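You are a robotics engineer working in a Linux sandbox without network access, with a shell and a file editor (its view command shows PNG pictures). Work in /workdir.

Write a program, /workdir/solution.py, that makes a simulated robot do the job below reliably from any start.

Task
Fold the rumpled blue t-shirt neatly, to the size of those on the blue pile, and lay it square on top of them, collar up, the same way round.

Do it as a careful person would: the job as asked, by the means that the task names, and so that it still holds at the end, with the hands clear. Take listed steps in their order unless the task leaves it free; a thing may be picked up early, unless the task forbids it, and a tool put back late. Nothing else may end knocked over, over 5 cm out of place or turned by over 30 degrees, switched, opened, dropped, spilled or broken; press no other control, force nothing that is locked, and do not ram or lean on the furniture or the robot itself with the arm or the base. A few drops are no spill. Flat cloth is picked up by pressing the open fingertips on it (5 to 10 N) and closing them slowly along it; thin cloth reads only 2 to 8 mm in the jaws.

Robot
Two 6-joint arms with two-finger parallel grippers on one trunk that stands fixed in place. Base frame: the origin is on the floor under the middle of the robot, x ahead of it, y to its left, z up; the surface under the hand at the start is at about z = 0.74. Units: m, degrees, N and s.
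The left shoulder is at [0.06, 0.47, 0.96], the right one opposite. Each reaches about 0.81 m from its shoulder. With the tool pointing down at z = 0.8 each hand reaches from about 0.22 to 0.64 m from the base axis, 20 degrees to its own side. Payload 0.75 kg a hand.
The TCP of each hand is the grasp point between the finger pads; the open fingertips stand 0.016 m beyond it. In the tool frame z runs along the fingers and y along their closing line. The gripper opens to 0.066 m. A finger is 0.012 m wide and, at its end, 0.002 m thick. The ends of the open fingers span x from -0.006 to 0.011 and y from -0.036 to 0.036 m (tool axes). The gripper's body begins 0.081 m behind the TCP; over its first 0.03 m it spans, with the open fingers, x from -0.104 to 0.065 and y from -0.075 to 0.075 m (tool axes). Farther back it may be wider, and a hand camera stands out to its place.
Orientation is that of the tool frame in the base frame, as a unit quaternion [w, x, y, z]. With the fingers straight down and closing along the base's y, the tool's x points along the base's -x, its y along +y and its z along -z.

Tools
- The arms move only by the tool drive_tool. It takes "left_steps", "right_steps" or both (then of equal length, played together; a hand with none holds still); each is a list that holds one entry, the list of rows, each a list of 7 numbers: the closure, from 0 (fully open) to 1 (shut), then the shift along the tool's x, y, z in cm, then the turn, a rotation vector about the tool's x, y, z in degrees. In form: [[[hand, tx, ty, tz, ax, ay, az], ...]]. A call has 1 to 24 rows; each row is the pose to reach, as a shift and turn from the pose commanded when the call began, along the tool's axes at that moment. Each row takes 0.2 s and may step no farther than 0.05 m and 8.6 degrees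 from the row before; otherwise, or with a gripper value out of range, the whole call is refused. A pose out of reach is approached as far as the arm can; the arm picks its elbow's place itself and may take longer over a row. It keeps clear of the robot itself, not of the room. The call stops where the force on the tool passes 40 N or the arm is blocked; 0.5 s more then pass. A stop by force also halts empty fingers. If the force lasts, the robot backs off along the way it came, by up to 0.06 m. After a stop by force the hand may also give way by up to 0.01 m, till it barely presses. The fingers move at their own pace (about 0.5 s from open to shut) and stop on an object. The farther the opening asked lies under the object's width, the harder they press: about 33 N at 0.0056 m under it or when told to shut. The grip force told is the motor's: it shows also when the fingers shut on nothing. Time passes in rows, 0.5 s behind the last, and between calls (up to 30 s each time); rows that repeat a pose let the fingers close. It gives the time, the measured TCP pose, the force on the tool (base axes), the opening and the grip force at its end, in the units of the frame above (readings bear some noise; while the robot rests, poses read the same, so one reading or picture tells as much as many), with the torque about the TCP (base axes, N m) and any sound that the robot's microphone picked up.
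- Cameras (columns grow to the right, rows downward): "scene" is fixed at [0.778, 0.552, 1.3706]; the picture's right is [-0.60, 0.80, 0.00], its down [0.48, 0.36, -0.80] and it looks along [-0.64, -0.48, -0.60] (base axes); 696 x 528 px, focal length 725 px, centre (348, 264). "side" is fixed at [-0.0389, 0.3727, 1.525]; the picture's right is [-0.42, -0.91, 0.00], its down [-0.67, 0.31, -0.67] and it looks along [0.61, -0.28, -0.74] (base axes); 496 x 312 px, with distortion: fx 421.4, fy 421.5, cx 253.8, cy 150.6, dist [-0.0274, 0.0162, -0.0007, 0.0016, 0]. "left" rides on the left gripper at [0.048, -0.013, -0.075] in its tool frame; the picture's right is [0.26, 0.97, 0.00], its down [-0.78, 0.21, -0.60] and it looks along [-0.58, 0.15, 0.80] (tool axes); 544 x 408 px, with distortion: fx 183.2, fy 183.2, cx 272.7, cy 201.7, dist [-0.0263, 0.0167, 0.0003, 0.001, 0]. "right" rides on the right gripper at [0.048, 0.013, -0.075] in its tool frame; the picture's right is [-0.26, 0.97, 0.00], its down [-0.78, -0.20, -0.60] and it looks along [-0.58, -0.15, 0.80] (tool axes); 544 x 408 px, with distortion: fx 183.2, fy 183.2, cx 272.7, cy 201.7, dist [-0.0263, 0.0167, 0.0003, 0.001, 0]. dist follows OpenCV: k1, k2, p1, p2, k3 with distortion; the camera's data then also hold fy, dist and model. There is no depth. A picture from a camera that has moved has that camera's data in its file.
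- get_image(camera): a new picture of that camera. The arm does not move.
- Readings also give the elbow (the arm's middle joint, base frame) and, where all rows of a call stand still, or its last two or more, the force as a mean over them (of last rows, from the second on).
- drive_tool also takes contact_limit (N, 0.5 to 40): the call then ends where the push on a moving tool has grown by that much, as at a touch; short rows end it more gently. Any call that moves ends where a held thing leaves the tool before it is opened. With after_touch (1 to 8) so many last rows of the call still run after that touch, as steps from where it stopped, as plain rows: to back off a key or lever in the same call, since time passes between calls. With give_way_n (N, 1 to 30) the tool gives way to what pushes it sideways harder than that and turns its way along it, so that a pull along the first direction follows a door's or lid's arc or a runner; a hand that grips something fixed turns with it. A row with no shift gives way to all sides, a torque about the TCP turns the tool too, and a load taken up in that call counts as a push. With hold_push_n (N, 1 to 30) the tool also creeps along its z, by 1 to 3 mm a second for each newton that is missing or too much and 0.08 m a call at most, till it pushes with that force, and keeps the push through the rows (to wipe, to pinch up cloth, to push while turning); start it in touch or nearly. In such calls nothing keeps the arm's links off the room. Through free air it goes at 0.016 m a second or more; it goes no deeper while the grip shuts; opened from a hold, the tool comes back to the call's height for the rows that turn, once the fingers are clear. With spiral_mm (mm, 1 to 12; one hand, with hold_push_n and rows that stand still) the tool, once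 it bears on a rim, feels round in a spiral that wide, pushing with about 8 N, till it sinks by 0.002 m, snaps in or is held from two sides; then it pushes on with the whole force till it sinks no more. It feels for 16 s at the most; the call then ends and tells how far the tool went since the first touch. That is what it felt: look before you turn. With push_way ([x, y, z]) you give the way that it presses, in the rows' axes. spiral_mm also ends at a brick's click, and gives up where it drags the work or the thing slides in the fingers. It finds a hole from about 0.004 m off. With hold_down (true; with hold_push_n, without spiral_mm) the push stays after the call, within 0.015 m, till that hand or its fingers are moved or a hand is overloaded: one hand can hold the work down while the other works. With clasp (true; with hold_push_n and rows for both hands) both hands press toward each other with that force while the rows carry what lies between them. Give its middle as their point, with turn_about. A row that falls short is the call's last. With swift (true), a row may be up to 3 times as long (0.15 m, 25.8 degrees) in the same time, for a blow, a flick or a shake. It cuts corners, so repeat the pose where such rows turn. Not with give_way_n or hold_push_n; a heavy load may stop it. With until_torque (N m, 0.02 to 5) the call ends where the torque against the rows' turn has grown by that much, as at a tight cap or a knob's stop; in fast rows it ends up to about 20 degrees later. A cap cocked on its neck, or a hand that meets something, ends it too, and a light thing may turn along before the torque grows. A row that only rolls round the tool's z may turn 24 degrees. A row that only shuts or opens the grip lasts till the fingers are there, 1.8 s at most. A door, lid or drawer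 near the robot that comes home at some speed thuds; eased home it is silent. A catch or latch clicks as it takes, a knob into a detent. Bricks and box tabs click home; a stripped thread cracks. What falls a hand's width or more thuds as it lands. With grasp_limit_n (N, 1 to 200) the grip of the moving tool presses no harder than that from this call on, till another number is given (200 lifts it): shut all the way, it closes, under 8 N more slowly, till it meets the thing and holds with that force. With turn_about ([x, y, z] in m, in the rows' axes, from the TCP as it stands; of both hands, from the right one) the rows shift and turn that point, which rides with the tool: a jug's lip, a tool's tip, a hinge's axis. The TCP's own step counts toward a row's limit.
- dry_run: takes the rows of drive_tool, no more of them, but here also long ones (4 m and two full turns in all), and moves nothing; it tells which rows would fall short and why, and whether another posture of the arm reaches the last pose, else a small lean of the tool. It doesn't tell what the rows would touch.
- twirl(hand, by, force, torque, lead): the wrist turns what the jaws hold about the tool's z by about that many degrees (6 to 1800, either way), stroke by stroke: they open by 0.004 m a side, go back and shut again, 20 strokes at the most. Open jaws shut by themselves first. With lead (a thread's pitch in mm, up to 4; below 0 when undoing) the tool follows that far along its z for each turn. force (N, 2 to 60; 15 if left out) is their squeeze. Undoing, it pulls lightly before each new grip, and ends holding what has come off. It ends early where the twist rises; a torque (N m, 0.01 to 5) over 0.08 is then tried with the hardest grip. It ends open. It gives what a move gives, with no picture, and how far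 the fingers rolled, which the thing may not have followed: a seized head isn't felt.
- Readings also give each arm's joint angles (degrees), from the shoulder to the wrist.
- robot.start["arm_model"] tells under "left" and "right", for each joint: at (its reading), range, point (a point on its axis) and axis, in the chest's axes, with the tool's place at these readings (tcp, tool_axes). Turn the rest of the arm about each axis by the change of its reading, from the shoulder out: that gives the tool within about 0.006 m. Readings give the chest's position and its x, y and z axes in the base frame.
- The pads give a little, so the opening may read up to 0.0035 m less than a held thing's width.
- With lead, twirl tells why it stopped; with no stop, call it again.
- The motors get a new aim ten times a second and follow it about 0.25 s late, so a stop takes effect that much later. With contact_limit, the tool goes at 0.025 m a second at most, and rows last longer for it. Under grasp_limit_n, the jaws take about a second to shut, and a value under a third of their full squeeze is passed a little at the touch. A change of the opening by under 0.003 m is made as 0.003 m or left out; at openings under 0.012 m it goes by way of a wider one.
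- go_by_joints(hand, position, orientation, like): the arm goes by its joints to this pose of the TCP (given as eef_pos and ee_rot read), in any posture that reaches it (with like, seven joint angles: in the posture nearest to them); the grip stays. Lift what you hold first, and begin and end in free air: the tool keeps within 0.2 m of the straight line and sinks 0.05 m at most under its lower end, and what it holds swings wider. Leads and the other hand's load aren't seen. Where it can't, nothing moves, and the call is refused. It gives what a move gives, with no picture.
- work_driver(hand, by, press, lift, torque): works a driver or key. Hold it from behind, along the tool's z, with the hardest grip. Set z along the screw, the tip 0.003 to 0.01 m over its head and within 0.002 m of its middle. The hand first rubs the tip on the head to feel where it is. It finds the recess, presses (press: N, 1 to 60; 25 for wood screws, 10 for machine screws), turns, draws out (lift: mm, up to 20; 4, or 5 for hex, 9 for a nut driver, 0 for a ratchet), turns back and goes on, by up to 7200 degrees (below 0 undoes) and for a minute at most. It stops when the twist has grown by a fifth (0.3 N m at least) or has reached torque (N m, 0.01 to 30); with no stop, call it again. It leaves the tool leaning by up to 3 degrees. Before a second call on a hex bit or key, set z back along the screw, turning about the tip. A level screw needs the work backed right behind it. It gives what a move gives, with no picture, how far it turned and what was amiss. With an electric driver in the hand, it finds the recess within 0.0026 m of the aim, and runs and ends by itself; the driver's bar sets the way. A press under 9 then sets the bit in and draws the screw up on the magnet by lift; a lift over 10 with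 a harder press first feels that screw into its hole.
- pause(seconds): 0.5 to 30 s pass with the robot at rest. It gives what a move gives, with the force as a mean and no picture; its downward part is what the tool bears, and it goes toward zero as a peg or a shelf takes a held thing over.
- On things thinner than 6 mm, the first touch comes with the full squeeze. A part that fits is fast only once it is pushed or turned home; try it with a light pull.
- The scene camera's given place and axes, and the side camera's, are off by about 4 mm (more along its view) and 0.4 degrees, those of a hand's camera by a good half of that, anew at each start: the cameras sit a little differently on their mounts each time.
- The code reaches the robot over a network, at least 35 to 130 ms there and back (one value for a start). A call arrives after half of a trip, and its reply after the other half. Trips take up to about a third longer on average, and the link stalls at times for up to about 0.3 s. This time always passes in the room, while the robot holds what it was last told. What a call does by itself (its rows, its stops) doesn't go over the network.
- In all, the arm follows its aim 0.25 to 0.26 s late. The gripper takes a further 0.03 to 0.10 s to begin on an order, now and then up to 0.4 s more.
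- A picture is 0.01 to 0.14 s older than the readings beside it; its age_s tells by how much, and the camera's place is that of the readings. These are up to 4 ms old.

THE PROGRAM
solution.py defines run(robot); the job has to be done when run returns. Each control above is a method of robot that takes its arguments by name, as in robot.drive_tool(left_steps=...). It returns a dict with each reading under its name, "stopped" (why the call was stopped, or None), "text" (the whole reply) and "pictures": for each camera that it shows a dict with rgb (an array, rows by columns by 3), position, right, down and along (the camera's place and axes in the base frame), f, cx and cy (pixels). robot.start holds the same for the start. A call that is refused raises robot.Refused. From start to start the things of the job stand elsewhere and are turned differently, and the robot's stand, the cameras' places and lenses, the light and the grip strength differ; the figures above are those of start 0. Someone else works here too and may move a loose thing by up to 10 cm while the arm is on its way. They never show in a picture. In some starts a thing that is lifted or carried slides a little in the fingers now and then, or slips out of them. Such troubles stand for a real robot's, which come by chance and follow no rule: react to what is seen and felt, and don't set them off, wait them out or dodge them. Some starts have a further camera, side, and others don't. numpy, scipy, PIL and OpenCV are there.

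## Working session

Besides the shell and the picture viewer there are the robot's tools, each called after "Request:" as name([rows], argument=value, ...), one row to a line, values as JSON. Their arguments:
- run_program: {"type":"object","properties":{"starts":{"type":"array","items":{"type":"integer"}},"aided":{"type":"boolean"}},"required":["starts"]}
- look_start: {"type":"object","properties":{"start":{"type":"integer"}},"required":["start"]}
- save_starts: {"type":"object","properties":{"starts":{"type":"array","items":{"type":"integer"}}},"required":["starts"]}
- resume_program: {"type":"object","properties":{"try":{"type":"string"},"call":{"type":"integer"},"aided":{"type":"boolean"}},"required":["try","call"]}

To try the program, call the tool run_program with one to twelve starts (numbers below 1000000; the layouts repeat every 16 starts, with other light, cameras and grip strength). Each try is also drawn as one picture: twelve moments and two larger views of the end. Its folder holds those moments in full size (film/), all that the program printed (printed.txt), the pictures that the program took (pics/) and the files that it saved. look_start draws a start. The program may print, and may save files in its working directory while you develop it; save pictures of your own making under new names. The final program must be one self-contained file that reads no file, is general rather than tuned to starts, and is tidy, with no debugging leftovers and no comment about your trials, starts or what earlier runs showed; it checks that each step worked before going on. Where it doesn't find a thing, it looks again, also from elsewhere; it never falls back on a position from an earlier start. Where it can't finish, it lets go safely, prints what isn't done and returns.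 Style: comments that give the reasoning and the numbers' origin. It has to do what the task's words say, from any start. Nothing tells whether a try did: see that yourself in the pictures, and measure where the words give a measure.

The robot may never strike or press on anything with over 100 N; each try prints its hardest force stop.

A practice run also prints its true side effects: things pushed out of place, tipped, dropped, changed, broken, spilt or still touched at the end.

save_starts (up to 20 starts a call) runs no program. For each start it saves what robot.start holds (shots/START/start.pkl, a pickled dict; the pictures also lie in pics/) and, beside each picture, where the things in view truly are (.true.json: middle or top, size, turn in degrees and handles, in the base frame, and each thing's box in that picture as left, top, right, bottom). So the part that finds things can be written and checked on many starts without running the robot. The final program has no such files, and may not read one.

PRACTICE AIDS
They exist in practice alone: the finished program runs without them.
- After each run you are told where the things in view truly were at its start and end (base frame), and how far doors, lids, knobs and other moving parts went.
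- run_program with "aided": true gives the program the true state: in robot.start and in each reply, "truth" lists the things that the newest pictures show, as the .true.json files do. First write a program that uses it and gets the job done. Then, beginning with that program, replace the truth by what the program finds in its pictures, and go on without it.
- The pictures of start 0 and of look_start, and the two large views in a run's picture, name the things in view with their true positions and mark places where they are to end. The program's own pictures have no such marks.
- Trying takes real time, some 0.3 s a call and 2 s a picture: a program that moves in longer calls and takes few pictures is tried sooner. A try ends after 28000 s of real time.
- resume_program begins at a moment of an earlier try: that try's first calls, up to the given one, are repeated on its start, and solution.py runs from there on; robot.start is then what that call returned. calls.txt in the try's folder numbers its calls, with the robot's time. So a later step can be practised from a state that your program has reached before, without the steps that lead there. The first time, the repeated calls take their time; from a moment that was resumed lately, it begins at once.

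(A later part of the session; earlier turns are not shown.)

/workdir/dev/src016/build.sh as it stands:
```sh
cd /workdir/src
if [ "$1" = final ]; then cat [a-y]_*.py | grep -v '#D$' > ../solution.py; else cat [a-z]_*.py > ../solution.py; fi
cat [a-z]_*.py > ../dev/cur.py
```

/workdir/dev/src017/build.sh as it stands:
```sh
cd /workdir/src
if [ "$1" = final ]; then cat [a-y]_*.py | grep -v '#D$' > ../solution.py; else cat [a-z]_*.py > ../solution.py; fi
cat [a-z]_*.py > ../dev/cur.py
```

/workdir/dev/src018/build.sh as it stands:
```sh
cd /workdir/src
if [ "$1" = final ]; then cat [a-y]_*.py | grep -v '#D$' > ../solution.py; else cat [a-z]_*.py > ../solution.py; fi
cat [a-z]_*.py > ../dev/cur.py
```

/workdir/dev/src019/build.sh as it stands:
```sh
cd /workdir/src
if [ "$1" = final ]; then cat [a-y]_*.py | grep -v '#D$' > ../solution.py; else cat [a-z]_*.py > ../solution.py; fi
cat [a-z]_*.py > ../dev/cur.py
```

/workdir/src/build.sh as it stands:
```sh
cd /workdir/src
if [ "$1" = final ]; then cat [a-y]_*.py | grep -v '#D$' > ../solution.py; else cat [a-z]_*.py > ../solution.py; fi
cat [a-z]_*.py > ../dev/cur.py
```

View /workdir/dev/v.png

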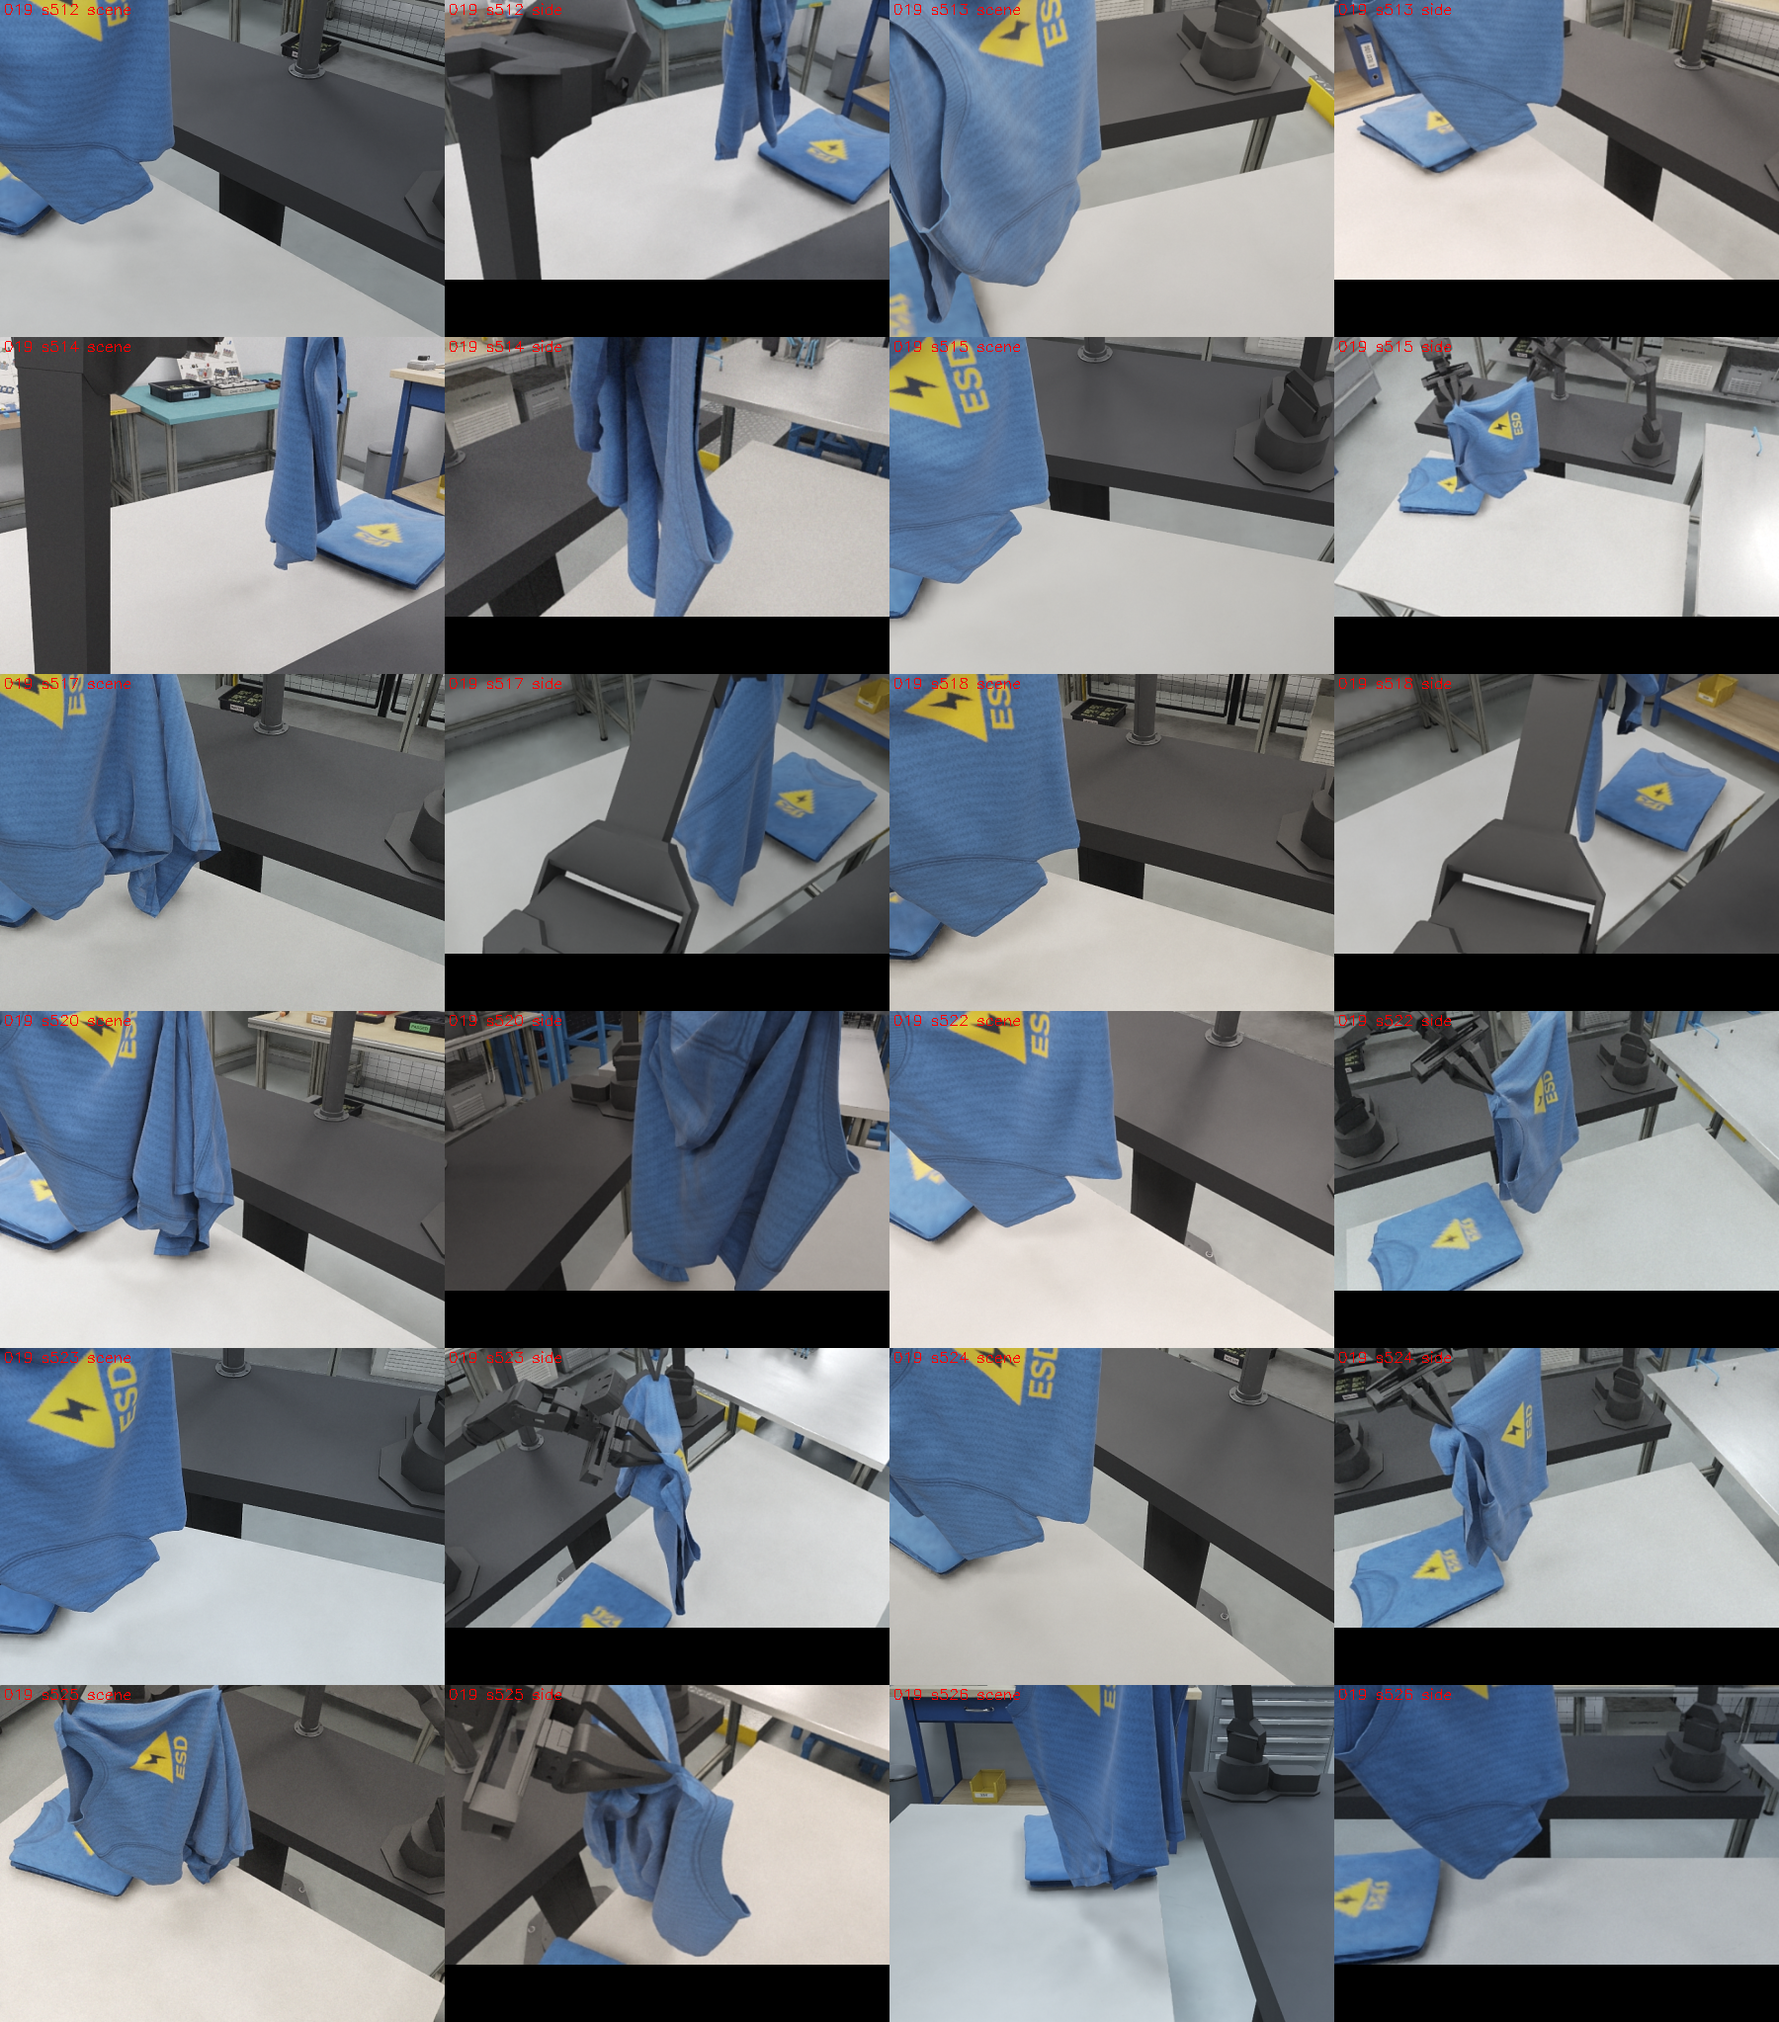

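```bash
cd /workdir && bash src/build.sh && python dev/mock2.py 0 14 109 2>&1 | tail -20; wc -l src/*.py solution.py
```

```text
The shirt lies folded on the pile.
0 t 258.2
The shirt lies folded on the pile.
14 t 232.0
The shirt lies folded on the pile.
109 t 258.2
   102 src/a_head.py
   203 src/b_arms.py
   287 src/c_see.py
   128 src/d_pile.py
   332 src/e_job.py
    59 src/z_debug.py
  1111 solution.py
  2222 total
```

```bash
cd /workdir && cat src/e_job.py
```

```text
# --------------------------------------------------------------------------------------------- the shirt

def rumpled_marks(cells):
    """The heading across the rumpled shirt, its far hem corner, and a spot on the sleeve at its other end."""
    along = np.linalg.eigh(np.cov(cells.T))[1][:, 1]
    frame = Frame([0, 0], heading(along * np.sign(along[1])) - 90)
    far, left = frame.own(cells).T
    # Its far side is nearly straight, and gives the heading better than its bulk does.
    steps = np.arange(left.min() + 0.05, left.max() - 0.05, 0.005)
    slope = theilslopes([far[np.abs(left - step) < 0.003].max() for step in steps], steps)[0]
    yaw = frame.angle - np.degrees(np.arctan(slope)) - 2.2
    shoulder, cuff = extreme(cells, yaw - 123), extreme(cells, yaw - 43)
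    return yaw, extreme(cells, yaw + 32), shoulder + 0.25 * (cuff - shoulder)


class Pack:
    """The shirt where it lies folded in half, front up, with the fold (its "foot") toward the robot."""

    def __init__(self, plan, mask):
        lower_edge = np.array([(0.08, 1), (0, 1), (0, -1), (0.08, -1)]) * [1, SHIRT_WIDTH / 2]
        foot, score = locate(plan.cloth, [lower_edge], Frame(GRID[mask].mean(0) - 0.17 * unit(-12), -12), 0.11, 28, depth=0.03)
        self.found = score > 0.6 and (plan.print[mask] > 0).any()
        # Wrinkles make the foot narrower than the shirt. It ends at the first gap; a sleeve may lie beyond that.
        out = np.arange(0.2, 0.256, 0.001)
        left, right = (out[np.argmax(np.r_[read(plan.cloth, foot.at(0.03, side * out[:-1])) < 0, True])] for side in (1, -1))
        self.frame, self.width = Frame(foot.at(0, (left - right) / 2), foot.angle), min(left + right, SHIRT_WIDTH)
        self.cells = self.frame.own(GRID[mask])
        # The seams tell where the upper layer lies; its outline would not, as the hem reaches as far.
        front, clearness = locate(plan.seams, SEAMS, Frame(self.frame.at(PACK_LENGTH, 0), foot.angle), 0.04, 8, 0.007, True)
        self.open = clearness > 0.23     # about 0.5 with the collar in view, 0.1 while it lies doubled over the print
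        self.length, self.middle = self.frame.own(front.origin)
        # A slanting fold both tilts the collar and sets it aside.
        self.skew = (np.radians(front.angle - foot.angle) + self.middle / self.length) / 2
        self.shoulder = self.frame.own(front.at(shoulder_drop(SHOULDER_GRIP), SHOULDER_GRIP))
        self.hem_showing = self.cells[np.abs(self.cells[:, 1] - self.shoulder[1]) < 0.002, 0].max(initial=0) - self.shoulder[0]
        say('pack foot', self.frame.origin, foot.angle, score, 'width', self.width, 'collar', np.array([self.length, self.middle]), front.angle - foot.angle, 'skew', np.degrees(self.skew), 'clear', clearness, 'hem', self.hem_showing, 'foot', [round(self.fold(u), 3) for u in (0.21, 0.137, 0, -0.137, -0.21)])  #D
        self.front = front  #D

    def fold(self, left):
        """Where the fold lies, so far to the left of the middle; it is not quite straight."""
        return np.clip(self.cells[np.abs(self.cells[:, 1] - left) < 0.008, 0].min(initial=1), -0.02, 0.04)

    def ready(self, hangs):
        """Square, smooth, and short enough for one pinch to take the hem along with the shoulder. Each further hang gains less."""
        skew, wrinkled, hem = ((0, 0, np.inf), (3, 0.018, 0.01), (4.5, 0.025, 0.005), (np.inf, np.inf, -np.inf))[min(hangs, 3)]
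        return (abs(np.degrees(self.skew)) <= skew and self.width > SHIRT_WIDTH - wrinkled and self.hem_showing > hem
                and (self.open or hangs > 2))


class Job:
    def __init__(self, robot):
        self.arms = Arms(robot)
        self.eyes = Eyes(self.arms)
        self.pile = Pile(self.arms, self.eyes)
        self.foot_hangs = 0

    @property
    def edge(self):
        return self.eyes.table[0, -1]

    def pinch(self, plan, grips, flat=SIDE, rows=2, dip=0, least=0.001):
        """Pinches the cloth with each hand: {hand: (spot, yaw, least lean, gap)}. It should read `least` in the jaws.

        From close above, the hand's camera shows where the cloth lies against the fingers, whatever the arm's error.
        That steers the hands that are to grip by a `flat` edge; raised edges show shifted, and serve only as a check.
        """
        arms, spots = self.arms, {hand: grip[0] for hand, grip in grips.items()}

        def over(height):
            tips = {hand: raised(spots[hand], TABLE_Z + height) for hand in grips}
            return {hand: [Way(tips[hand], self.eyes.levelled(hand, tips[hand], pinching(hand, spots[hand], yaw, lean), dip), gap)]
                    for hand, (_, yaw, lean, gap) in grips.items()}

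        for attempt in range(3):
            arms.move(over(0.09), lean=False)
            arms.move(over(0.035), 0.025, lean=False)
            for hand in grips if attempt == 0 else ():
                shift, agreement = drift(plan, self.eyes.close_up(hand), spots[hand])
                say('pinch', hand, spots[hand], 'shift', shift, 'agree', agreement)  #D
                if agreement < 0.5:
                    raise Setback('the shirt does not lie where it was seen')
                spots[hand] = spots[hand] + shift * (hand in flat)
            for height in (0.02, 0.005):
                arms.move(over(height), 0.02, offset=True, lean=False)
            dbg_pic(*grips)  #D
            arms.close_on_table(grips, rows)
            arms.holding |= {hand for hand in grips if not arms.empty(hand) and (arms.width(hand) >= least or attempt == 2)}
            grips = {hand: grip for hand, grip in grips.items() if hand not in arms.holding}
            if not grips:
                return
            arms.release({hand: [0, 0] for hand in grips})
        raise Setback('the fingers do not get hold of the cloth')

    def spread_out(self, plan, mask):
        """Lifts the shirt by its far side and draws it out over the table. The right hand keeps the sleeve."""
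        arms = self.arms
        yaw, corner, sleeve = rumpled_marks(GRID[mask])
        say('marks', yaw, corner, sleeve, np.linalg.norm(corner - sleeve))  #D
        corner = corner - spin([0.002, 0.006], yaw)
        self.pinch(plan, {'left': (corner, yaw, 0, 0.05), 'right': (sleeve, yaw - 10, 0, 0.05)}, flat=['left'], rows=3)
        arms.move({hand: [Way(arms.tip(hand) + [0, 0, 0.1])] for hand in SIDE})
        # It hangs just in front of the table, as there is no height to clear it; 0.555 m apart, the grips are taut.
        front, ahead = self.edge - 0.03, tool(0)
        arms.move({'left': [Way([0.38, 0.53, 1.05], ahead), Way([0.33, 0.53, 1.34], ahead), Way([front, 0.555, 1.34], ahead)],
                   'right': [Way([0.38, 0, 1.07], ahead), Way([0.33, 0, 1.37], ahead), Way([front, 0, 1.37], ahead)]})
        # The right hand runs out of reach at x = 0.68, so it stays up and draws the collar to 0.31 m from the edge.
        height, hem = 0.917 + (self.edge - 0.125) / 0.79, min(self.edge + 0.54, 0.775)
        paths = {'left': [[front, 0.555, 1.09], [self.edge + 0.18, 0.555, 0.93], [hem - 0.07, 0.555, 0.85]],
                 'right': [[front, 0, 1.12], [self.edge + 0.2, 0, height - 0.02], [0.667, 0, height]]}
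        arms.move({hand: [Way(tip, ahead) for tip in path] for hand, path in paths.items()})
        arms.move({'left': [Way([hem, 0.555, TABLE_Z + 0.035], ahead)], 'right': [Way([0.677, 0, 0.95], ahead)]}, 0.03)
        arms.release({'left': [-0.01, 0.02]})

    def take_near_shoulder(self):
        """Pinches the free shoulder with the left hand. Gives that grip's distance from the shirt's middle."""
        plan = self.eyes.plan(self.eyes.survey({'left': [([0.40, 0.33, 1.13], tool(-15)), ([0.36, 0.16, 1.08], tool(-30, 5))]}),
                              CLOTH_Z)
        dbg_pic('scene')  #D
        plan.cloth[self.pile.covers(GRID)] = 0
        frame, score = locate(plan.cloth, [neckline(-0.26, 0.07)], Frame([self.edge + 0.31, -0.03], -90), 0.15, 45)
        say('neckline', frame.origin, frame.angle, score)  #D
        if score < 0.6:
            raise Setback('the collar has not come to lie open')
        for out in np.arange(0.235, 0.15, -0.005):
            spot = frame.at(shoulder_drop(out) - 0.01, -out)
            if spot[0] > max(NEAREST_X, self.edge + 0.018):
                break
        self.pinch(plan, {'left': (spot, frame.angle + 105, 0, 0.045)})
        return out

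    def fold_in_half(self, out):
        """Hangs the shirt by its shoulders, lays its lower half down toward the robot and its upper half on that."""
        arms = self.arms
        upper = 0.256                   # from the grips to the fold: the pile's length less the shoulders' slope
        fold = max(NEAREST_X + 0.015, self.edge + 0.035)
        hem = fold + 0.565 - upper      # the grips hang 0.60 m over the hem, which is dragged by 0.035 m
        # The right hand holds its sleeve about 0.31 m from the middle, where the shirt is shorter. It goes as far left as it
        # can. The hands part 0.01 m more than the cloth is long, as the least slack lets it sag and wrinkle.
        longer = {'left': 0.003 + 0.4 * (0.235 - out), 'right': -0.037}
        y = {'right': SHOULDER['right'][1] + np.sqrt(0.68 ** 2 - (hem - 0.07) ** 2)}
        y['left'] = y['right'] + 0.32 + out
        say('half: fold', fold, 'hem', hem, 'upper', upper, 'y', y, 'out', out)  #D

        def path(*points):
            """Waypoints from (x, height over the table), each hand's farther from the table along the cloth."""
            return {hand: [Way([x + longer[hand] * max(x - fold, 0) * slant / np.hypot(max(x - fold, 0) * slant, z), y[hand],
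                                TABLE_Z + z + longer[hand] * z / np.hypot(max(x - fold, 0) * slant, z)], tool(-90))
                           for x, z, slant in points] for hand in SIDE}

        arms.move({'left': [Way(arms.tip('left') + [0, 0, 0.08])]})
        top = path((0.50, 0.64, 0))
        arms.move({'left': [Way([0.28, 0.13, 1.10], tool(-30)), Way([0.36, y['left'] - 0.08, 1.33], tool(-65))] + top['left'],
                   'right': [Way([0.60, -0.03, 1.15], tool(-30)), Way([0.54, y['right'], 1.31], tool(-65))] + top['right']})
        arms.move(path((hem - 0.01, 0.64, 0)), 0.015)
        dbg_pic('scene')  #D
        arms.move(path((hem - 0.045, 0.57, 0)), 0.03)
        arms.follow(path((hem - 0.16, 0.46, 0), (fold - 0.035, upper + 0.02, 0)), 0.03)
        dbg_pic('scene')  #D
        arms.follow(path((fold - 0.035, upper - 0.005, 0), (fold + 0.1, upper - 0.08, 1), (fold + upper - 0.06, 0.09, 1),
                         (fold + upper, 0.025, 1)), 0.03)
        arms.release({hand: [0.02, 0] for hand in SIDE})

    def hang_by_foot(self, plan, pack):
        """Hangs the pack by its fold and lays it down, collar first. The new fold runs through the two grips."""
        arms = self.arms
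        # A pinch up to 0.014 m inside the fold keeps the length; farther in, it takes the rest off the upper layer.
        lengths = {hand: pack.length - pack.skew * side * FOOT_GRIP - pack.fold(side * FOOT_GRIP) for hand, side in SIDE.items()}
        wanted = min(PACK_LENGTH, min(lengths.values()) + 0.012) if self.foot_hangs and pack.open else np.inf
        inside = {hand: np.clip(0.014 + length - wanted, 0.008, 0.06) for hand, length in lengths.items()}
        wrinkled = (SHIRT_WIDTH - pack.width) / 2
        spots = {hand: pack.frame.at(pack.fold(side * FOOT_GRIP) + inside[hand], side * (FOOT_GRIP - wrinkled))
                 for hand, side in SIDE.items()}
        say('foot', inside, spots)  #D
        self.pinch(plan, {hand: (spots[hand], pack.frame.angle - 90 * side, 0, 0.045) for hand, side in SIDE.items()})
        self.foot_hangs += 1
        # The hands part by what the wrinkles hold, and by 0.016 m to make up for their lag; the knit gives 2 N for each 0.01 m.
        middle = (arms.tip('left') + arms.tip('right')) / 2
        half = np.linalg.norm(arms.tip('left') - arms.tip('right')) / 2 + wrinkled + 0.008
        # The pack lands turned toward the right hand, and as far from the pile as lets that hand reach its shoulder (0.685 m).
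        angle = -21
        x = max(NEAREST_X, self.edge) - spin([0, -FOOT_GRIP], angle)[0]
        shoulder = Frame([x, 0], angle).at(0.31, -PILE_HALF[1]) - SHOULDER['right'][:2]
        foot = Frame([x, np.sqrt(0.685 ** 2 - shoulder[0] ** 2) - shoulder[1]], angle)
        end = 0.006 + 0.7 * np.mean(list(inside.values()))

        def held(frame, z):
            return {hand: Way(raised(frame.at(0, side * half), TABLE_Z + z), tool(frame.angle - 90 * side)) for hand, side in SIDE.items()}

        def path(*points):
            return both(held(Frame(foot.at(end + up, 0), angle), z) for up, z in points)

        arms.move({hand: [Way(arms.tip(hand) + [0, 0, 0.06])] for hand in SIDE}, 0.035)
        arms.move(both([held(Frame(middle[:2] + 0.12 * unit(pack.frame.angle), pack.frame.angle), 0.27),
                        *(held(Frame(foot.at(end + up, 0), angle), z) for up, z in ((0.29, 0.44), (0.37, 0.415)))]), 0.035)
        dbg_pic('scene')  #D
        # The hands stay a little farther out than they are high, so that the cloth is drawn along and does not curl under.
        arms.move(path((0.37, 0.365)), 0.02)
        arms.follow(path((0.32, 0.31), (0.165, 0.175), (0.015, 0.05), (0, 0.02)))
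        arms.release({hand: [0, 0] for hand in SIDE})

    def lay_on_pile(self, plan, pack):
        """Hangs the pack by the line of its right-hand fold and lays it on the pile: left side first, then back over that."""
        arms, pile = self.arms, self.pile.frame
        line, angle = pack.middle - PILE_HALF[1] - 0.003, pack.frame.angle
        length = max(pack.length, SHIRT_LENGTH - pack.length)
        # The right hand closes square to the shoulder's edge. The inner finger starts 0.02 m inside it; the outer one
        # stands lower by a layer's thickness and sweeps the hem in, so that both layers are held.
        yaw, gap = {'left': -90, 'right': 70}, 0.055
        spot = pack.frame.at(*pack.shoulder) + (gap / 2 - 0.02) * unit(angle + yaw['right'] - 90)
        self.pinch(plan, {'right': (spot, angle + yaw['right'], 0, gap)}, rows=3, dip=-3)
        self.pinch(plan, {'left': (pack.frame.at(pack.fold(line) + 0.008, line), angle + yaw['left'], 12, 0.045)})
        middle, span = (arms.tip('left') + arms.tip('right')) / 2, np.linalg.norm(arms.tip('left') - arms.tip('right')) + 0.014
        say('span', span, 'L', pack.length, 'hem', pack.hem_showing, 'hangs', self.foot_hangs)  #D

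        def aloft(*points):
            return {hand: [Way(raised(Frame([x, y], turned).at(-side * span / 2, 0), z), tool(turned + yaw[hand]))
                           for x, y, z, turned in points] for hand, side in SIDE.items()}

        def above(*points):
            """Waypoints from (left of the pile's middle, height over its top, lean of the right hand)."""
            ways = {hand: [] for hand in SIDE}
            for left, z, lean in points:
                # High over the pile, both hands keep back as far as the left one needs to reach.
                ups = 0.009 - length / 2 - np.arange(0, 0.06, 0.002)
                reach = np.linalg.norm(raised(pile.at(ups, left), PILE_TOP + z) - SHOULDER['left'], axis=1)
                up = ups[np.argmin(np.maximum(reach, STRETCH - 0.004))]
                ways['left'].append(Way(raised(pile.at(up, left), PILE_TOP + z), tool(pile.angle + yaw['left'])))
                ways['right'].append(Way(raised(pile.at(up + span, left + 0.005), PILE_TOP + z), tool(pile.angle + yaw['right'], lean, pile.angle + 90)))
            return ways

        arms.move({hand: [Way(arms.tip(hand) + [0, 0, 0.06])] for hand in SIDE}, 0.03)
        dbg_pic('scene', 'side', 'right')  #D
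        arms.move(aloft((middle[0], middle[1] + 0.01, 1.02, angle), (middle[0], middle[1] + 0.03, 1.14, angle - 10),
                        (0.42, -0.03, 1.31, -45)), 0.03)
        dbg_pic('scene', 'side')  #D
        arms.move(above((-0.10, 0.54, 0)), 0.02)
        arms.robot.pause(seconds=1.0)
        dbg_pic('scene', 'side', 'left')  #D
        arms.move(above((-0.09, 0.505, 0)), 0.025)
        arms.follow(above((0, 0.415, 0)))
        dbg_pic('left', 'right')  #D
        arms.follow(above((0.08, 0.335, 0), (0.154, 0.255, 0)))
        dbg_pic('scene', 'side', 'left', 'right')  #D
        arms.follow(above((0.112, 0.185, 0), (0.024, 0.097, 10), (-0.065, 0.049, 20), (0.015 - PILE_HALF[1], 0.025, 30)))
        dbg_pic('side', 'left', 'right')  #D
        self.pile.laden = True
        arms.release({hand: -0.02 * unit(pile.angle + 90) for hand in SIDE})
        say('laid on', pile.origin, pile.angle)  #D
        arms.move({'left': [Way([0.38, 0.05, 1.02], tool(-40, 10), 0), Way(*Eyes.POSTS['left'][0])]})

    def stack_faults(self):
        """Looks down on the pile and names what is amiss with the shirt on it."""
        pile = self.pile.frame
        posts = [(raised(pile.origin + [ahead, 0], 1.16), tool(0)) for ahead in (-0.1, 0.06)]
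        plan = self.eyes.plan(self.eyes.survey({'right': posts}), PILE_TOP + 0.015)
        front, score = locate(plan.print, [PRINT], Frame(pile.at(PILE_HALF[0], 0), pile.angle), 0.1, 20, depth=0.008)
        shift = pile.own(front.at(*PRINT[:3].mean(0))) - PRINT[:3].mean(0) - [PILE_HALF[0], 0]
        overhang = max(((np.abs(pile.own(GRID[mask])) - PILE_HALF).max() for mask in patches(plan.cloth > 0)), default=0)
        say('stack', shift, front.angle - pile.angle, score, 'overhang', overhang)  #D
        checks = {'its front does not show on top': score < 0.3, 'it lies off the middle': np.abs(shift).max() > 0.025,
                  'it lies askew': abs(front.angle - pile.angle) > 8, 'it sticks out over the pile': overhang > 0.025}
        return [fault for fault, found in checks.items() if found]

    def next_step(self):
        views = self.eyes.survey()
        self.pile.find(views)
        plan = self.eyes.plan(views, CLOTH_Z)
        plan.cloth[self.pile.covers(GRID)] = 0
        masks = patches(plan.cloth > 0)
        if not masks:
            raise Setback('the shirt is not to be seen')
        pack = Pack(plan, masks[0])
        turned = Frame([0.35 + 0.4 * self.edge, -0.315], -79)
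        if not pack.found:
            self.spreads = getattr(self, 'spreads', 0) + 1  #D
            if self.spreads > 2: raise SystemExit  #D
            self.pile.go_home()
            self.foot_hangs = 0
            self.spread_out(plan, masks[0])
            self.fold_in_half(self.take_near_shoulder())
        elif not self.pile.is_at(turned, slack=2):
            self.pile.slide_to(turned, GRID[masks[0]][:, 1].min())
        elif not pack.ready(self.foot_hangs):
            self.hang_by_foot(plan, pack)
        else:
            self.lay_on_pile(plan, pack)

    def let_go(self):
        """Lays what the hands still hold down in the middle of the table, and takes them away open."""
        arms = self.arms
        held, arms.holding = arms.holding, set()
        if any(arms.tip(hand)[2] > TABLE_Z + 0.05 for hand in held):
            middle = np.mean([arms.tip(hand) for hand in held], 0)
            place = np.array([0.45, 0.15 + 0.15 * np.mean([SIDE[hand] for hand in held])])
            with suppress(Setback):
                arms.move({hand: [Way(raised(place + (arms.tip(hand) - middle)[:2], z), tool(heading(spin(arms.aim[hand][1][:2, 1], -90))))
                                  for z in (middle[2], TABLE_Z + 0.05)] for hand in held})
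        with suppress(Setback):
            arms.release({hand: [0, 0] for hand in SIDE if hand in held or arms.tip(hand)[2] < TABLE_Z + 0.1})

    def attempt(self, step):
        """Runs a step and gives its result. After a setback, the hands are left empty and clear."""
        try:
            return step()
        except Setback as trouble:
            print('Setback:', trouble)
            say('SETBACK', trouble)  #D
            self.let_go()
        except SystemExit: self.stop = True  #D


def run(robot):
    robot = Logged(robot)  #D
    job = Job(robot)
    Logged.job = job  #D
    for _ in range(10):
        if getattr(job, 'stop', 0): break  #D
        if not job.pile.laden:
            job.attempt(job.next_step)
    if job.pile.laden: job.attempt(job.stack_faults); dbg_pic('scene', 'side')  #D
    for _ in range(2):
        job.attempt(job.pile.go_home)
    faults = job.attempt(job.stack_faults) if job.pile.laden else ['it is not on the pile']
    if faults is None:
        print('The shirt was laid on the pile, but the result could not be checked.')
    elif faults:
        print('Not done with the shirt:', '; '.join(faults))
    else:
        print('The shirt lies folded on the pile.')
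    if job.pile.home:
        print('Not done: the pile is not back in its place.')
```

Request:
run_program(starts=[608,609,610,611,612,613,614,615,617,618,621,622], aided=true)

```text
start 608: the program ran to its end; ended at 366 s after 251 calls; force stops 0; side effects: none; picture: runs/021_start608/film.png
truly, at the start (base frame, m): blue t-shirt middle [0.421, 0.17, 0.758], its own corners (two of the hem, then the upper outer ends) [[0.475, 0.498, 0.742], [0.5, 0.479, 0.742], [0.412, -0.069, 0.741], [0.47, -0.061, 0.761]], the middle of its top edge [0.34, 0.13, 0.741], 31% lying open; folded blue t-shirt middle [0.462, -0.291, 0.769], turned -89.0 degrees; folded blue t-shirt middle [0.48, -0.298, 0.749], turned -91.0 degrees
truly, at the end (base frame, m): blue t-shirt middle [0.411, -0.286, 0.789], its own corners (two of the hem, then the upper outer ends) [[0.594, -0.217, 0.781], [0.632, -0.335, 0.794], [0.446, -0.23, 0.789], [0.375, -0.34, 0.78]], the middle of its top edge [0.561, -0.244, 0.788], 29% lying open; folded blue t-shirt middle [0.461, -0.287, 0.769], turned -84.0 degrees; folded blue t-shirt middle [0.481, -0.277, 0.749], turned -85.0 degrees
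Not done with the shirt: it lies off the middle; it lies askew; it sticks out over the pile

start 609: the program ran to its end; ended at 342 s after 223 calls; force stops 0; side effects: none; picture: runs/021_start609/film.png
truly, at the start (base frame, m): blue t-shirt middle [0.511, 0.127, 0.758], its own corners (two of the hem, then the upper outer ends) [[0.61, 0.444, 0.742], [0.633, 0.422, 0.742], [0.469, -0.108, 0.741], [0.527, -0.109, 0.761]], the middle of its top edge [0.426, 0.099, 0.741], 31% lying open; folded blue t-shirt middle [0.512, -0.341, 0.769], turned -89.0 degrees; folded blue t-shirt middle [0.53, -0.348, 0.749], turned -91.0 degrees
truly, at the end (base frame, m): blue t-shirt middle [0.494, -0.364, 0.789], its own corners (two of the hem, then the upper outer ends) [[0.651, -0.309, 0.781], [0.671, -0.41, 0.781], [0.543, -0.327, 0.788], [0.532, -0.391, 0.78]], the middle of its top edge [0.666, -0.359, 0.787], 28% lying open; folded blue t-shirt middle [0.504, -0.353, 0.769], turned -86.0 degrees; folded blue t-shirt middle [0.516, -0.352, 0.749], turned -89.0 degrees
The shirt lies folded on the pile.

start 610: the program ran to its end; ended at 345 s after 225 calls; force stops 0; side effects: none; picture: runs/021_start610/film.png
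truly, at the start (base frame, m): blue t-shirt middle [0.435, 0.129, 0.758], its own corners (two of the hem, then the upper outer ends) [[0.487, 0.457, 0.742], [0.513, 0.439, 0.742], [0.427, -0.11, 0.741], [0.485, -0.102, 0.761]], the middle of its top edge [0.354, 0.089, 0.741], 31% lying open; folded blue t-shirt middle [0.462, -0.291, 0.769], turned -89.0 degrees; folded blue t-shirt middle [0.48, -0.298, 0.749], turned -91.0 degrees
truly, at the end (base frame, m): blue t-shirt middle [0.452, -0.294, 0.79], its own corners (two of the hem, then the upper outer ends) [[0.574, -0.255, 0.781], [0.626, -0.374, 0.782], [0.471, -0.257, 0.789], [0.478, -0.33, 0.78]], the middle of its top edge [0.625, -0.281, 0.786], 29% lying open; folded blue t-shirt middle [0.467, -0.288, 0.769], turned -86.0 degrees; folded blue t-shirt middle [0.487, -0.284, 0.749], turned -88.0 degrees
The shirt lies folded on the pile.

start 611: the program ran to its end; ended at 338 s after 223 calls; force stops 0; side effects: none; picture: runs/021_start611/film.png
truly, at the start (base frame, m): blue t-shirt middle [0.518, 0.148, 0.758], its own corners (two of the hem, then the upper outer ends) [[0.508, 0.48, 0.742], [0.536, 0.467, 0.742], [0.555, -0.088, 0.741], [0.61, -0.07, 0.761]], the middle of its top edge [0.446, 0.094, 0.741], 31% lying open; folded blue t-shirt middle [0.462, -0.291, 0.769], turned -89.0 degrees; folded blue t-shirt middle [0.48, -0.298, 0.749], turned -91.0 degrees
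truly, at the end (base frame, m): blue t-shirt middle [0.466, -0.307, 0.792], its own corners (two of the hem, then the upper outer ends) [[0.653, -0.25, 0.766], [0.614, -0.463, 0.753], [0.519, -0.265, 0.788], [0.451, -0.351, 0.78]], the middle of its top edge [0.62, -0.281, 0.787], 29% lying open; folded blue t-shirt middle [0.461, -0.297, 0.769], turned -89.0 degrees; folded blue t-shirt middle [0.486, -0.299, 0.749], turned -91.0 degrees
The shirt lies folded on the pile.

start 612: the program ran to its end; ended at 375 s after 252 calls; force stops 0; side effects: none; picture: runs/021_start612/film.png
truly, at the start (base frame, m): blue t-shirt middle [0.484, 0.123, 0.758], its own corners (two of the hem, then the upper outer ends) [[0.448, 0.454, 0.742], [0.477, 0.442, 0.742], [0.54, -0.109, 0.741], [0.593, -0.087, 0.761]], the middle of its top edge [0.417, 0.063, 0.741], 31% lying open; folded blue t-shirt middle [0.462, -0.341, 0.769], turned -89.0 degrees; folded blue t-shirt middle [0.48, -0.348, 0.749], turned -91.0 degrees
truly, at the end (base frame, m): blue t-shirt middle [0.448, -0.352, 0.791], its own corners (two of the hem, then the upper outer ends) [[0.595, -0.311, 0.781], [0.636, -0.392, 0.781], [0.508, -0.314, 0.787], [0.447, -0.375, 0.78]], the middle of its top edge [0.617, -0.333, 0.787], 28% lying open; folded blue t-shirt middle [0.454, -0.341, 0.769], turned -87.0 degrees; folded blue t-shirt middle [0.475, -0.339, 0.749], turned -89.0 degrees
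The shirt lies folded on the pile.

start 613: the program ran to its end; ended at 344 s after 231 calls; force stops 0; side effects: none; picture: runs/021_start613/film.png
truly, at the start (base frame, m): blue t-shirt middle [0.469, 0.175, 0.758], its own corners (two of the hem, then the upper outer ends) [[0.458, 0.507, 0.742], [0.487, 0.494, 0.742], [0.507, -0.061, 0.741], [0.562, -0.042, 0.761]], the middle of its top edge [0.397, 0.121, 0.741], 31% lying open
truly, at the end (base frame, m): blue t-shirt middle [0.476, -0.349, 0.792], its own corners (two of the hem, then the upper outer ends) [[0.647, -0.306, 0.781], [0.638, -0.373, 0.781], [0.536, -0.294, 0.793], [0.486, -0.377, 0.78]], the middle of its top edge [0.649, -0.365, 0.789], 28% lying open; folded blue t-shirt middle [0.468, -0.341, 0.769], turned -92.0 degrees; folded blue t-shirt middle [0.487, -0.346, 0.749], turned -93.0 degrees
The shirt lies folded on the pile.

start 614: the program ran to its end; ended at 276 s after 191 calls; force stops 0; side effects: none; picture: runs/021_start614/film.png
truly, at the start (base frame, m): blue t-shirt middle [0.425, 0.115, 0.758], its own corners (two of the hem, then the upper outer ends) [[0.472, 0.444, 0.742], [0.498, 0.426, 0.742], [0.421, -0.124, 0.741], [0.478, -0.115, 0.761]], the middle of its top edge [0.345, 0.074, 0.741], 31% lying open; folded blue t-shirt middle [0.462, -0.341, 0.769], turned -89.0 degrees; folded blue t-shirt middle [0.48, -0.348, 0.749], turned -91.0 degrees
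truly, at the end (base frame, m): blue t-shirt middle [0.436, -0.339, 0.791], its own corners (two of the hem, then the upper outer ends) [[0.61, -0.301, 0.781], [0.597, -0.408, 0.781], [0.484, -0.294, 0.788], [0.456, -0.39, 0.78]], the middle of its top edge [0.603, -0.383, 0.788], 27% lying open; folded blue t-shirt middle [0.461, -0.341, 0.769], turned -99.0 degrees; folded blue t-shirt middle [0.48, -0.348, 0.749], turned -101.0 degrees
The shirt lies folded on the pile.

start 615: the program ran to its end; ended at 308 s after 207 calls; force stops 0; side effects: none; picture: runs/021_start615/film.png
truly, at the start (base frame, m): blue t-shirt middle [0.508, 0.148, 0.758], its own corners (two of the hem, then the upper outer ends) [[0.533, 0.48, 0.742], [0.559, 0.463, 0.742], [0.52, -0.09, 0.741], [0.577, -0.078, 0.761]], the middle of its top edge [0.431, 0.101, 0.741], 31% lying open; folded blue t-shirt middle [0.462, -0.291, 0.769], turned -89.0 degrees; folded blue t-shirt middle [0.48, -0.298, 0.749], turned -91.0 degrees
truly, at the end (base frame, m): blue t-shirt middle [0.436, -0.299, 0.791], its own corners (two of the hem, then the upper outer ends) [[0.579, -0.279, 0.781], [0.622, -0.363, 0.781], [0.458, -0.266, 0.791], [0.472, -0.34, 0.78]], the middle of its top edge [0.609, -0.285, 0.789], 27% lying open; folded blue t-shirt middle [0.457, -0.295, 0.769], turned -88.0 degrees; folded blue t-shirt middle [0.478, -0.293, 0.749], turned -89.0 degrees
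The shirt lies folded on the pile.

start 617: the program ran to its end; ended at 420 s after 257 calls; force stops 0; side effects: none; picture: runs/021_start617/film.png
truly, at the start (base frame, m): blue t-shirt middle [0.49, 0.09, 0.758], its own corners (two of the hem, then the upper outer ends) [[0.564, 0.414, 0.742], [0.588, 0.394, 0.742], [0.467, -0.148, 0.741], [0.524, -0.144, 0.761]], the middle of its top edge [0.407, 0.055, 0.741], 31% lying open; folded blue t-shirt middle [0.462, -0.341, 0.769], turned -89.0 degrees; folded blue t-shirt middle [0.48, -0.348, 0.749], turned -91.0 degrees
truly, at the end (base frame, m): blue t-shirt middle [0.454, -0.345, 0.789], its own corners (two of the hem, then the upper outer ends) [[0.616, -0.258, 0.781], [0.639, -0.377, 0.783], [0.5, -0.313, 0.78], [0.445, -0.37, 0.78]], the middle of its top edge [0.608, -0.319, 0.785], 30% lying open; folded blue t-shirt middle [0.483, -0.337, 0.769], turned -82.0 degrees; folded blue t-shirt middle [0.504, -0.332, 0.749], turned -86.0 degrees
Not done with the shirt: it sticks out over the pile

start 618: the program ran to its end; ended at 131 s after 83 calls; force stops 0; side effects: none; picture: runs/021_start618/film.png
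truly, at the start (base frame, m): blue t-shirt middle [0.526, 0.106, 0.758], its own corners (two of the hem, then the upper outer ends) [[0.571, 0.436, 0.742], [0.597, 0.417, 0.742], [0.524, -0.133, 0.741], [0.581, -0.124, 0.761]], the middle of its top edge [0.446, 0.064, 0.741], 31% lying open; folded blue t-shirt middle [0.512, -0.341, 0.769], turned -89.0 degrees; folded blue t-shirt middle [0.53, -0.348, 0.749], turned -91.0 degrees
truly, at the end (base frame, m): blue t-shirt middle [0.484, 0.162, 0.748], its own corners (two of the hem, then the upper outer ends) [[0.666, 0.025, 0.742], [0.563, 0.466, 0.742], [0.572, 0.466, 0.758], [0.452, -0.032, 0.745]], the middle of its top edge [0.494, 0.099, 0.75], 45% lying open
Setback: the collar has not come to lie open
Not done with the shirt: it is not on the pile

start 621: the program ran to its end; ended at 378 s after 251 calls; force stops 1, the hardest at 40 N; side effects: none; picture: runs/021_start621/film.png
truly, at the start (base frame, m): blue t-shirt middle [0.513, 0.12, 0.758], its own corners (two of the hem, then the upper outer ends) [[0.514, 0.453, 0.742], [0.542, 0.438, 0.742], [0.542, -0.117, 0.741], [0.598, -0.101, 0.761]], the middle of its top edge [0.44, 0.068, 0.741], 31% lying open
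truly, at the end (base frame, m): blue t-shirt middle [0.392, -0.134, 0.773], its own corners (two of the hem, then the upper outer ends) [[0.442, -0.19, 0.789], [0.454, -0.082, 0.79], [0.274, -0.037, 0.708], [0.479, -0.213, 0.778]], the middle of its top edge [0.481, -0.022, 0.742], 22% lying open
Setback: the shirt has left the left hand
Setback: stopped in row 2 (right hand): the force on the tool passed its limit at 40 N (the readings are from after the stop); the commanded pose is now the measured one
Not done with the shirt: it is not on the pile

start 622: the program ran to its end; ended at 362 s after 229 calls; force stops 1, the hardest at 40 N; side effects: none; picture: runs/021_start622/film.png
truly, at the start (base frame, m): blue t-shirt middle [0.515, 0.119, 0.758], its own corners (two of the hem, then the upper outer ends) [[0.574, 0.446, 0.742], [0.599, 0.427, 0.742], [0.502, -0.119, 0.741], [0.56, -0.113, 0.761]], the middle of its top edge [0.434, 0.081, 0.741], 31% lying open; folded blue t-shirt middle [0.512, -0.341, 0.769], turned -89.0 degrees; folded blue t-shirt middle [0.53, -0.348, 0.749], turned -91.0 degrees
truly, at the end (base frame, m): blue t-shirt middle [0.502, -0.377, 0.79], its own corners (two of the hem, then the upper outer ends) [[0.655, -0.352, 0.781], [0.674, -0.483, 0.767], [0.499, -0.354, 0.795], [0.541, -0.418, 0.78]], the middle of its top edge [0.673, -0.394, 0.787], 28% lying open; folded blue t-shirt middle [0.507, -0.364, 0.769], turned -92.0 degrees; folded blue t-shirt middle [0.518, -0.368, 0.749], turned -93.0 degrees
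Setback: stopped in row 4 (right hand): the force on the tool passed its limit at 40 N (the readings are from after the stop); the commanded pose is now the measured one
Not done with the shirt: it sticks out over the pile
```

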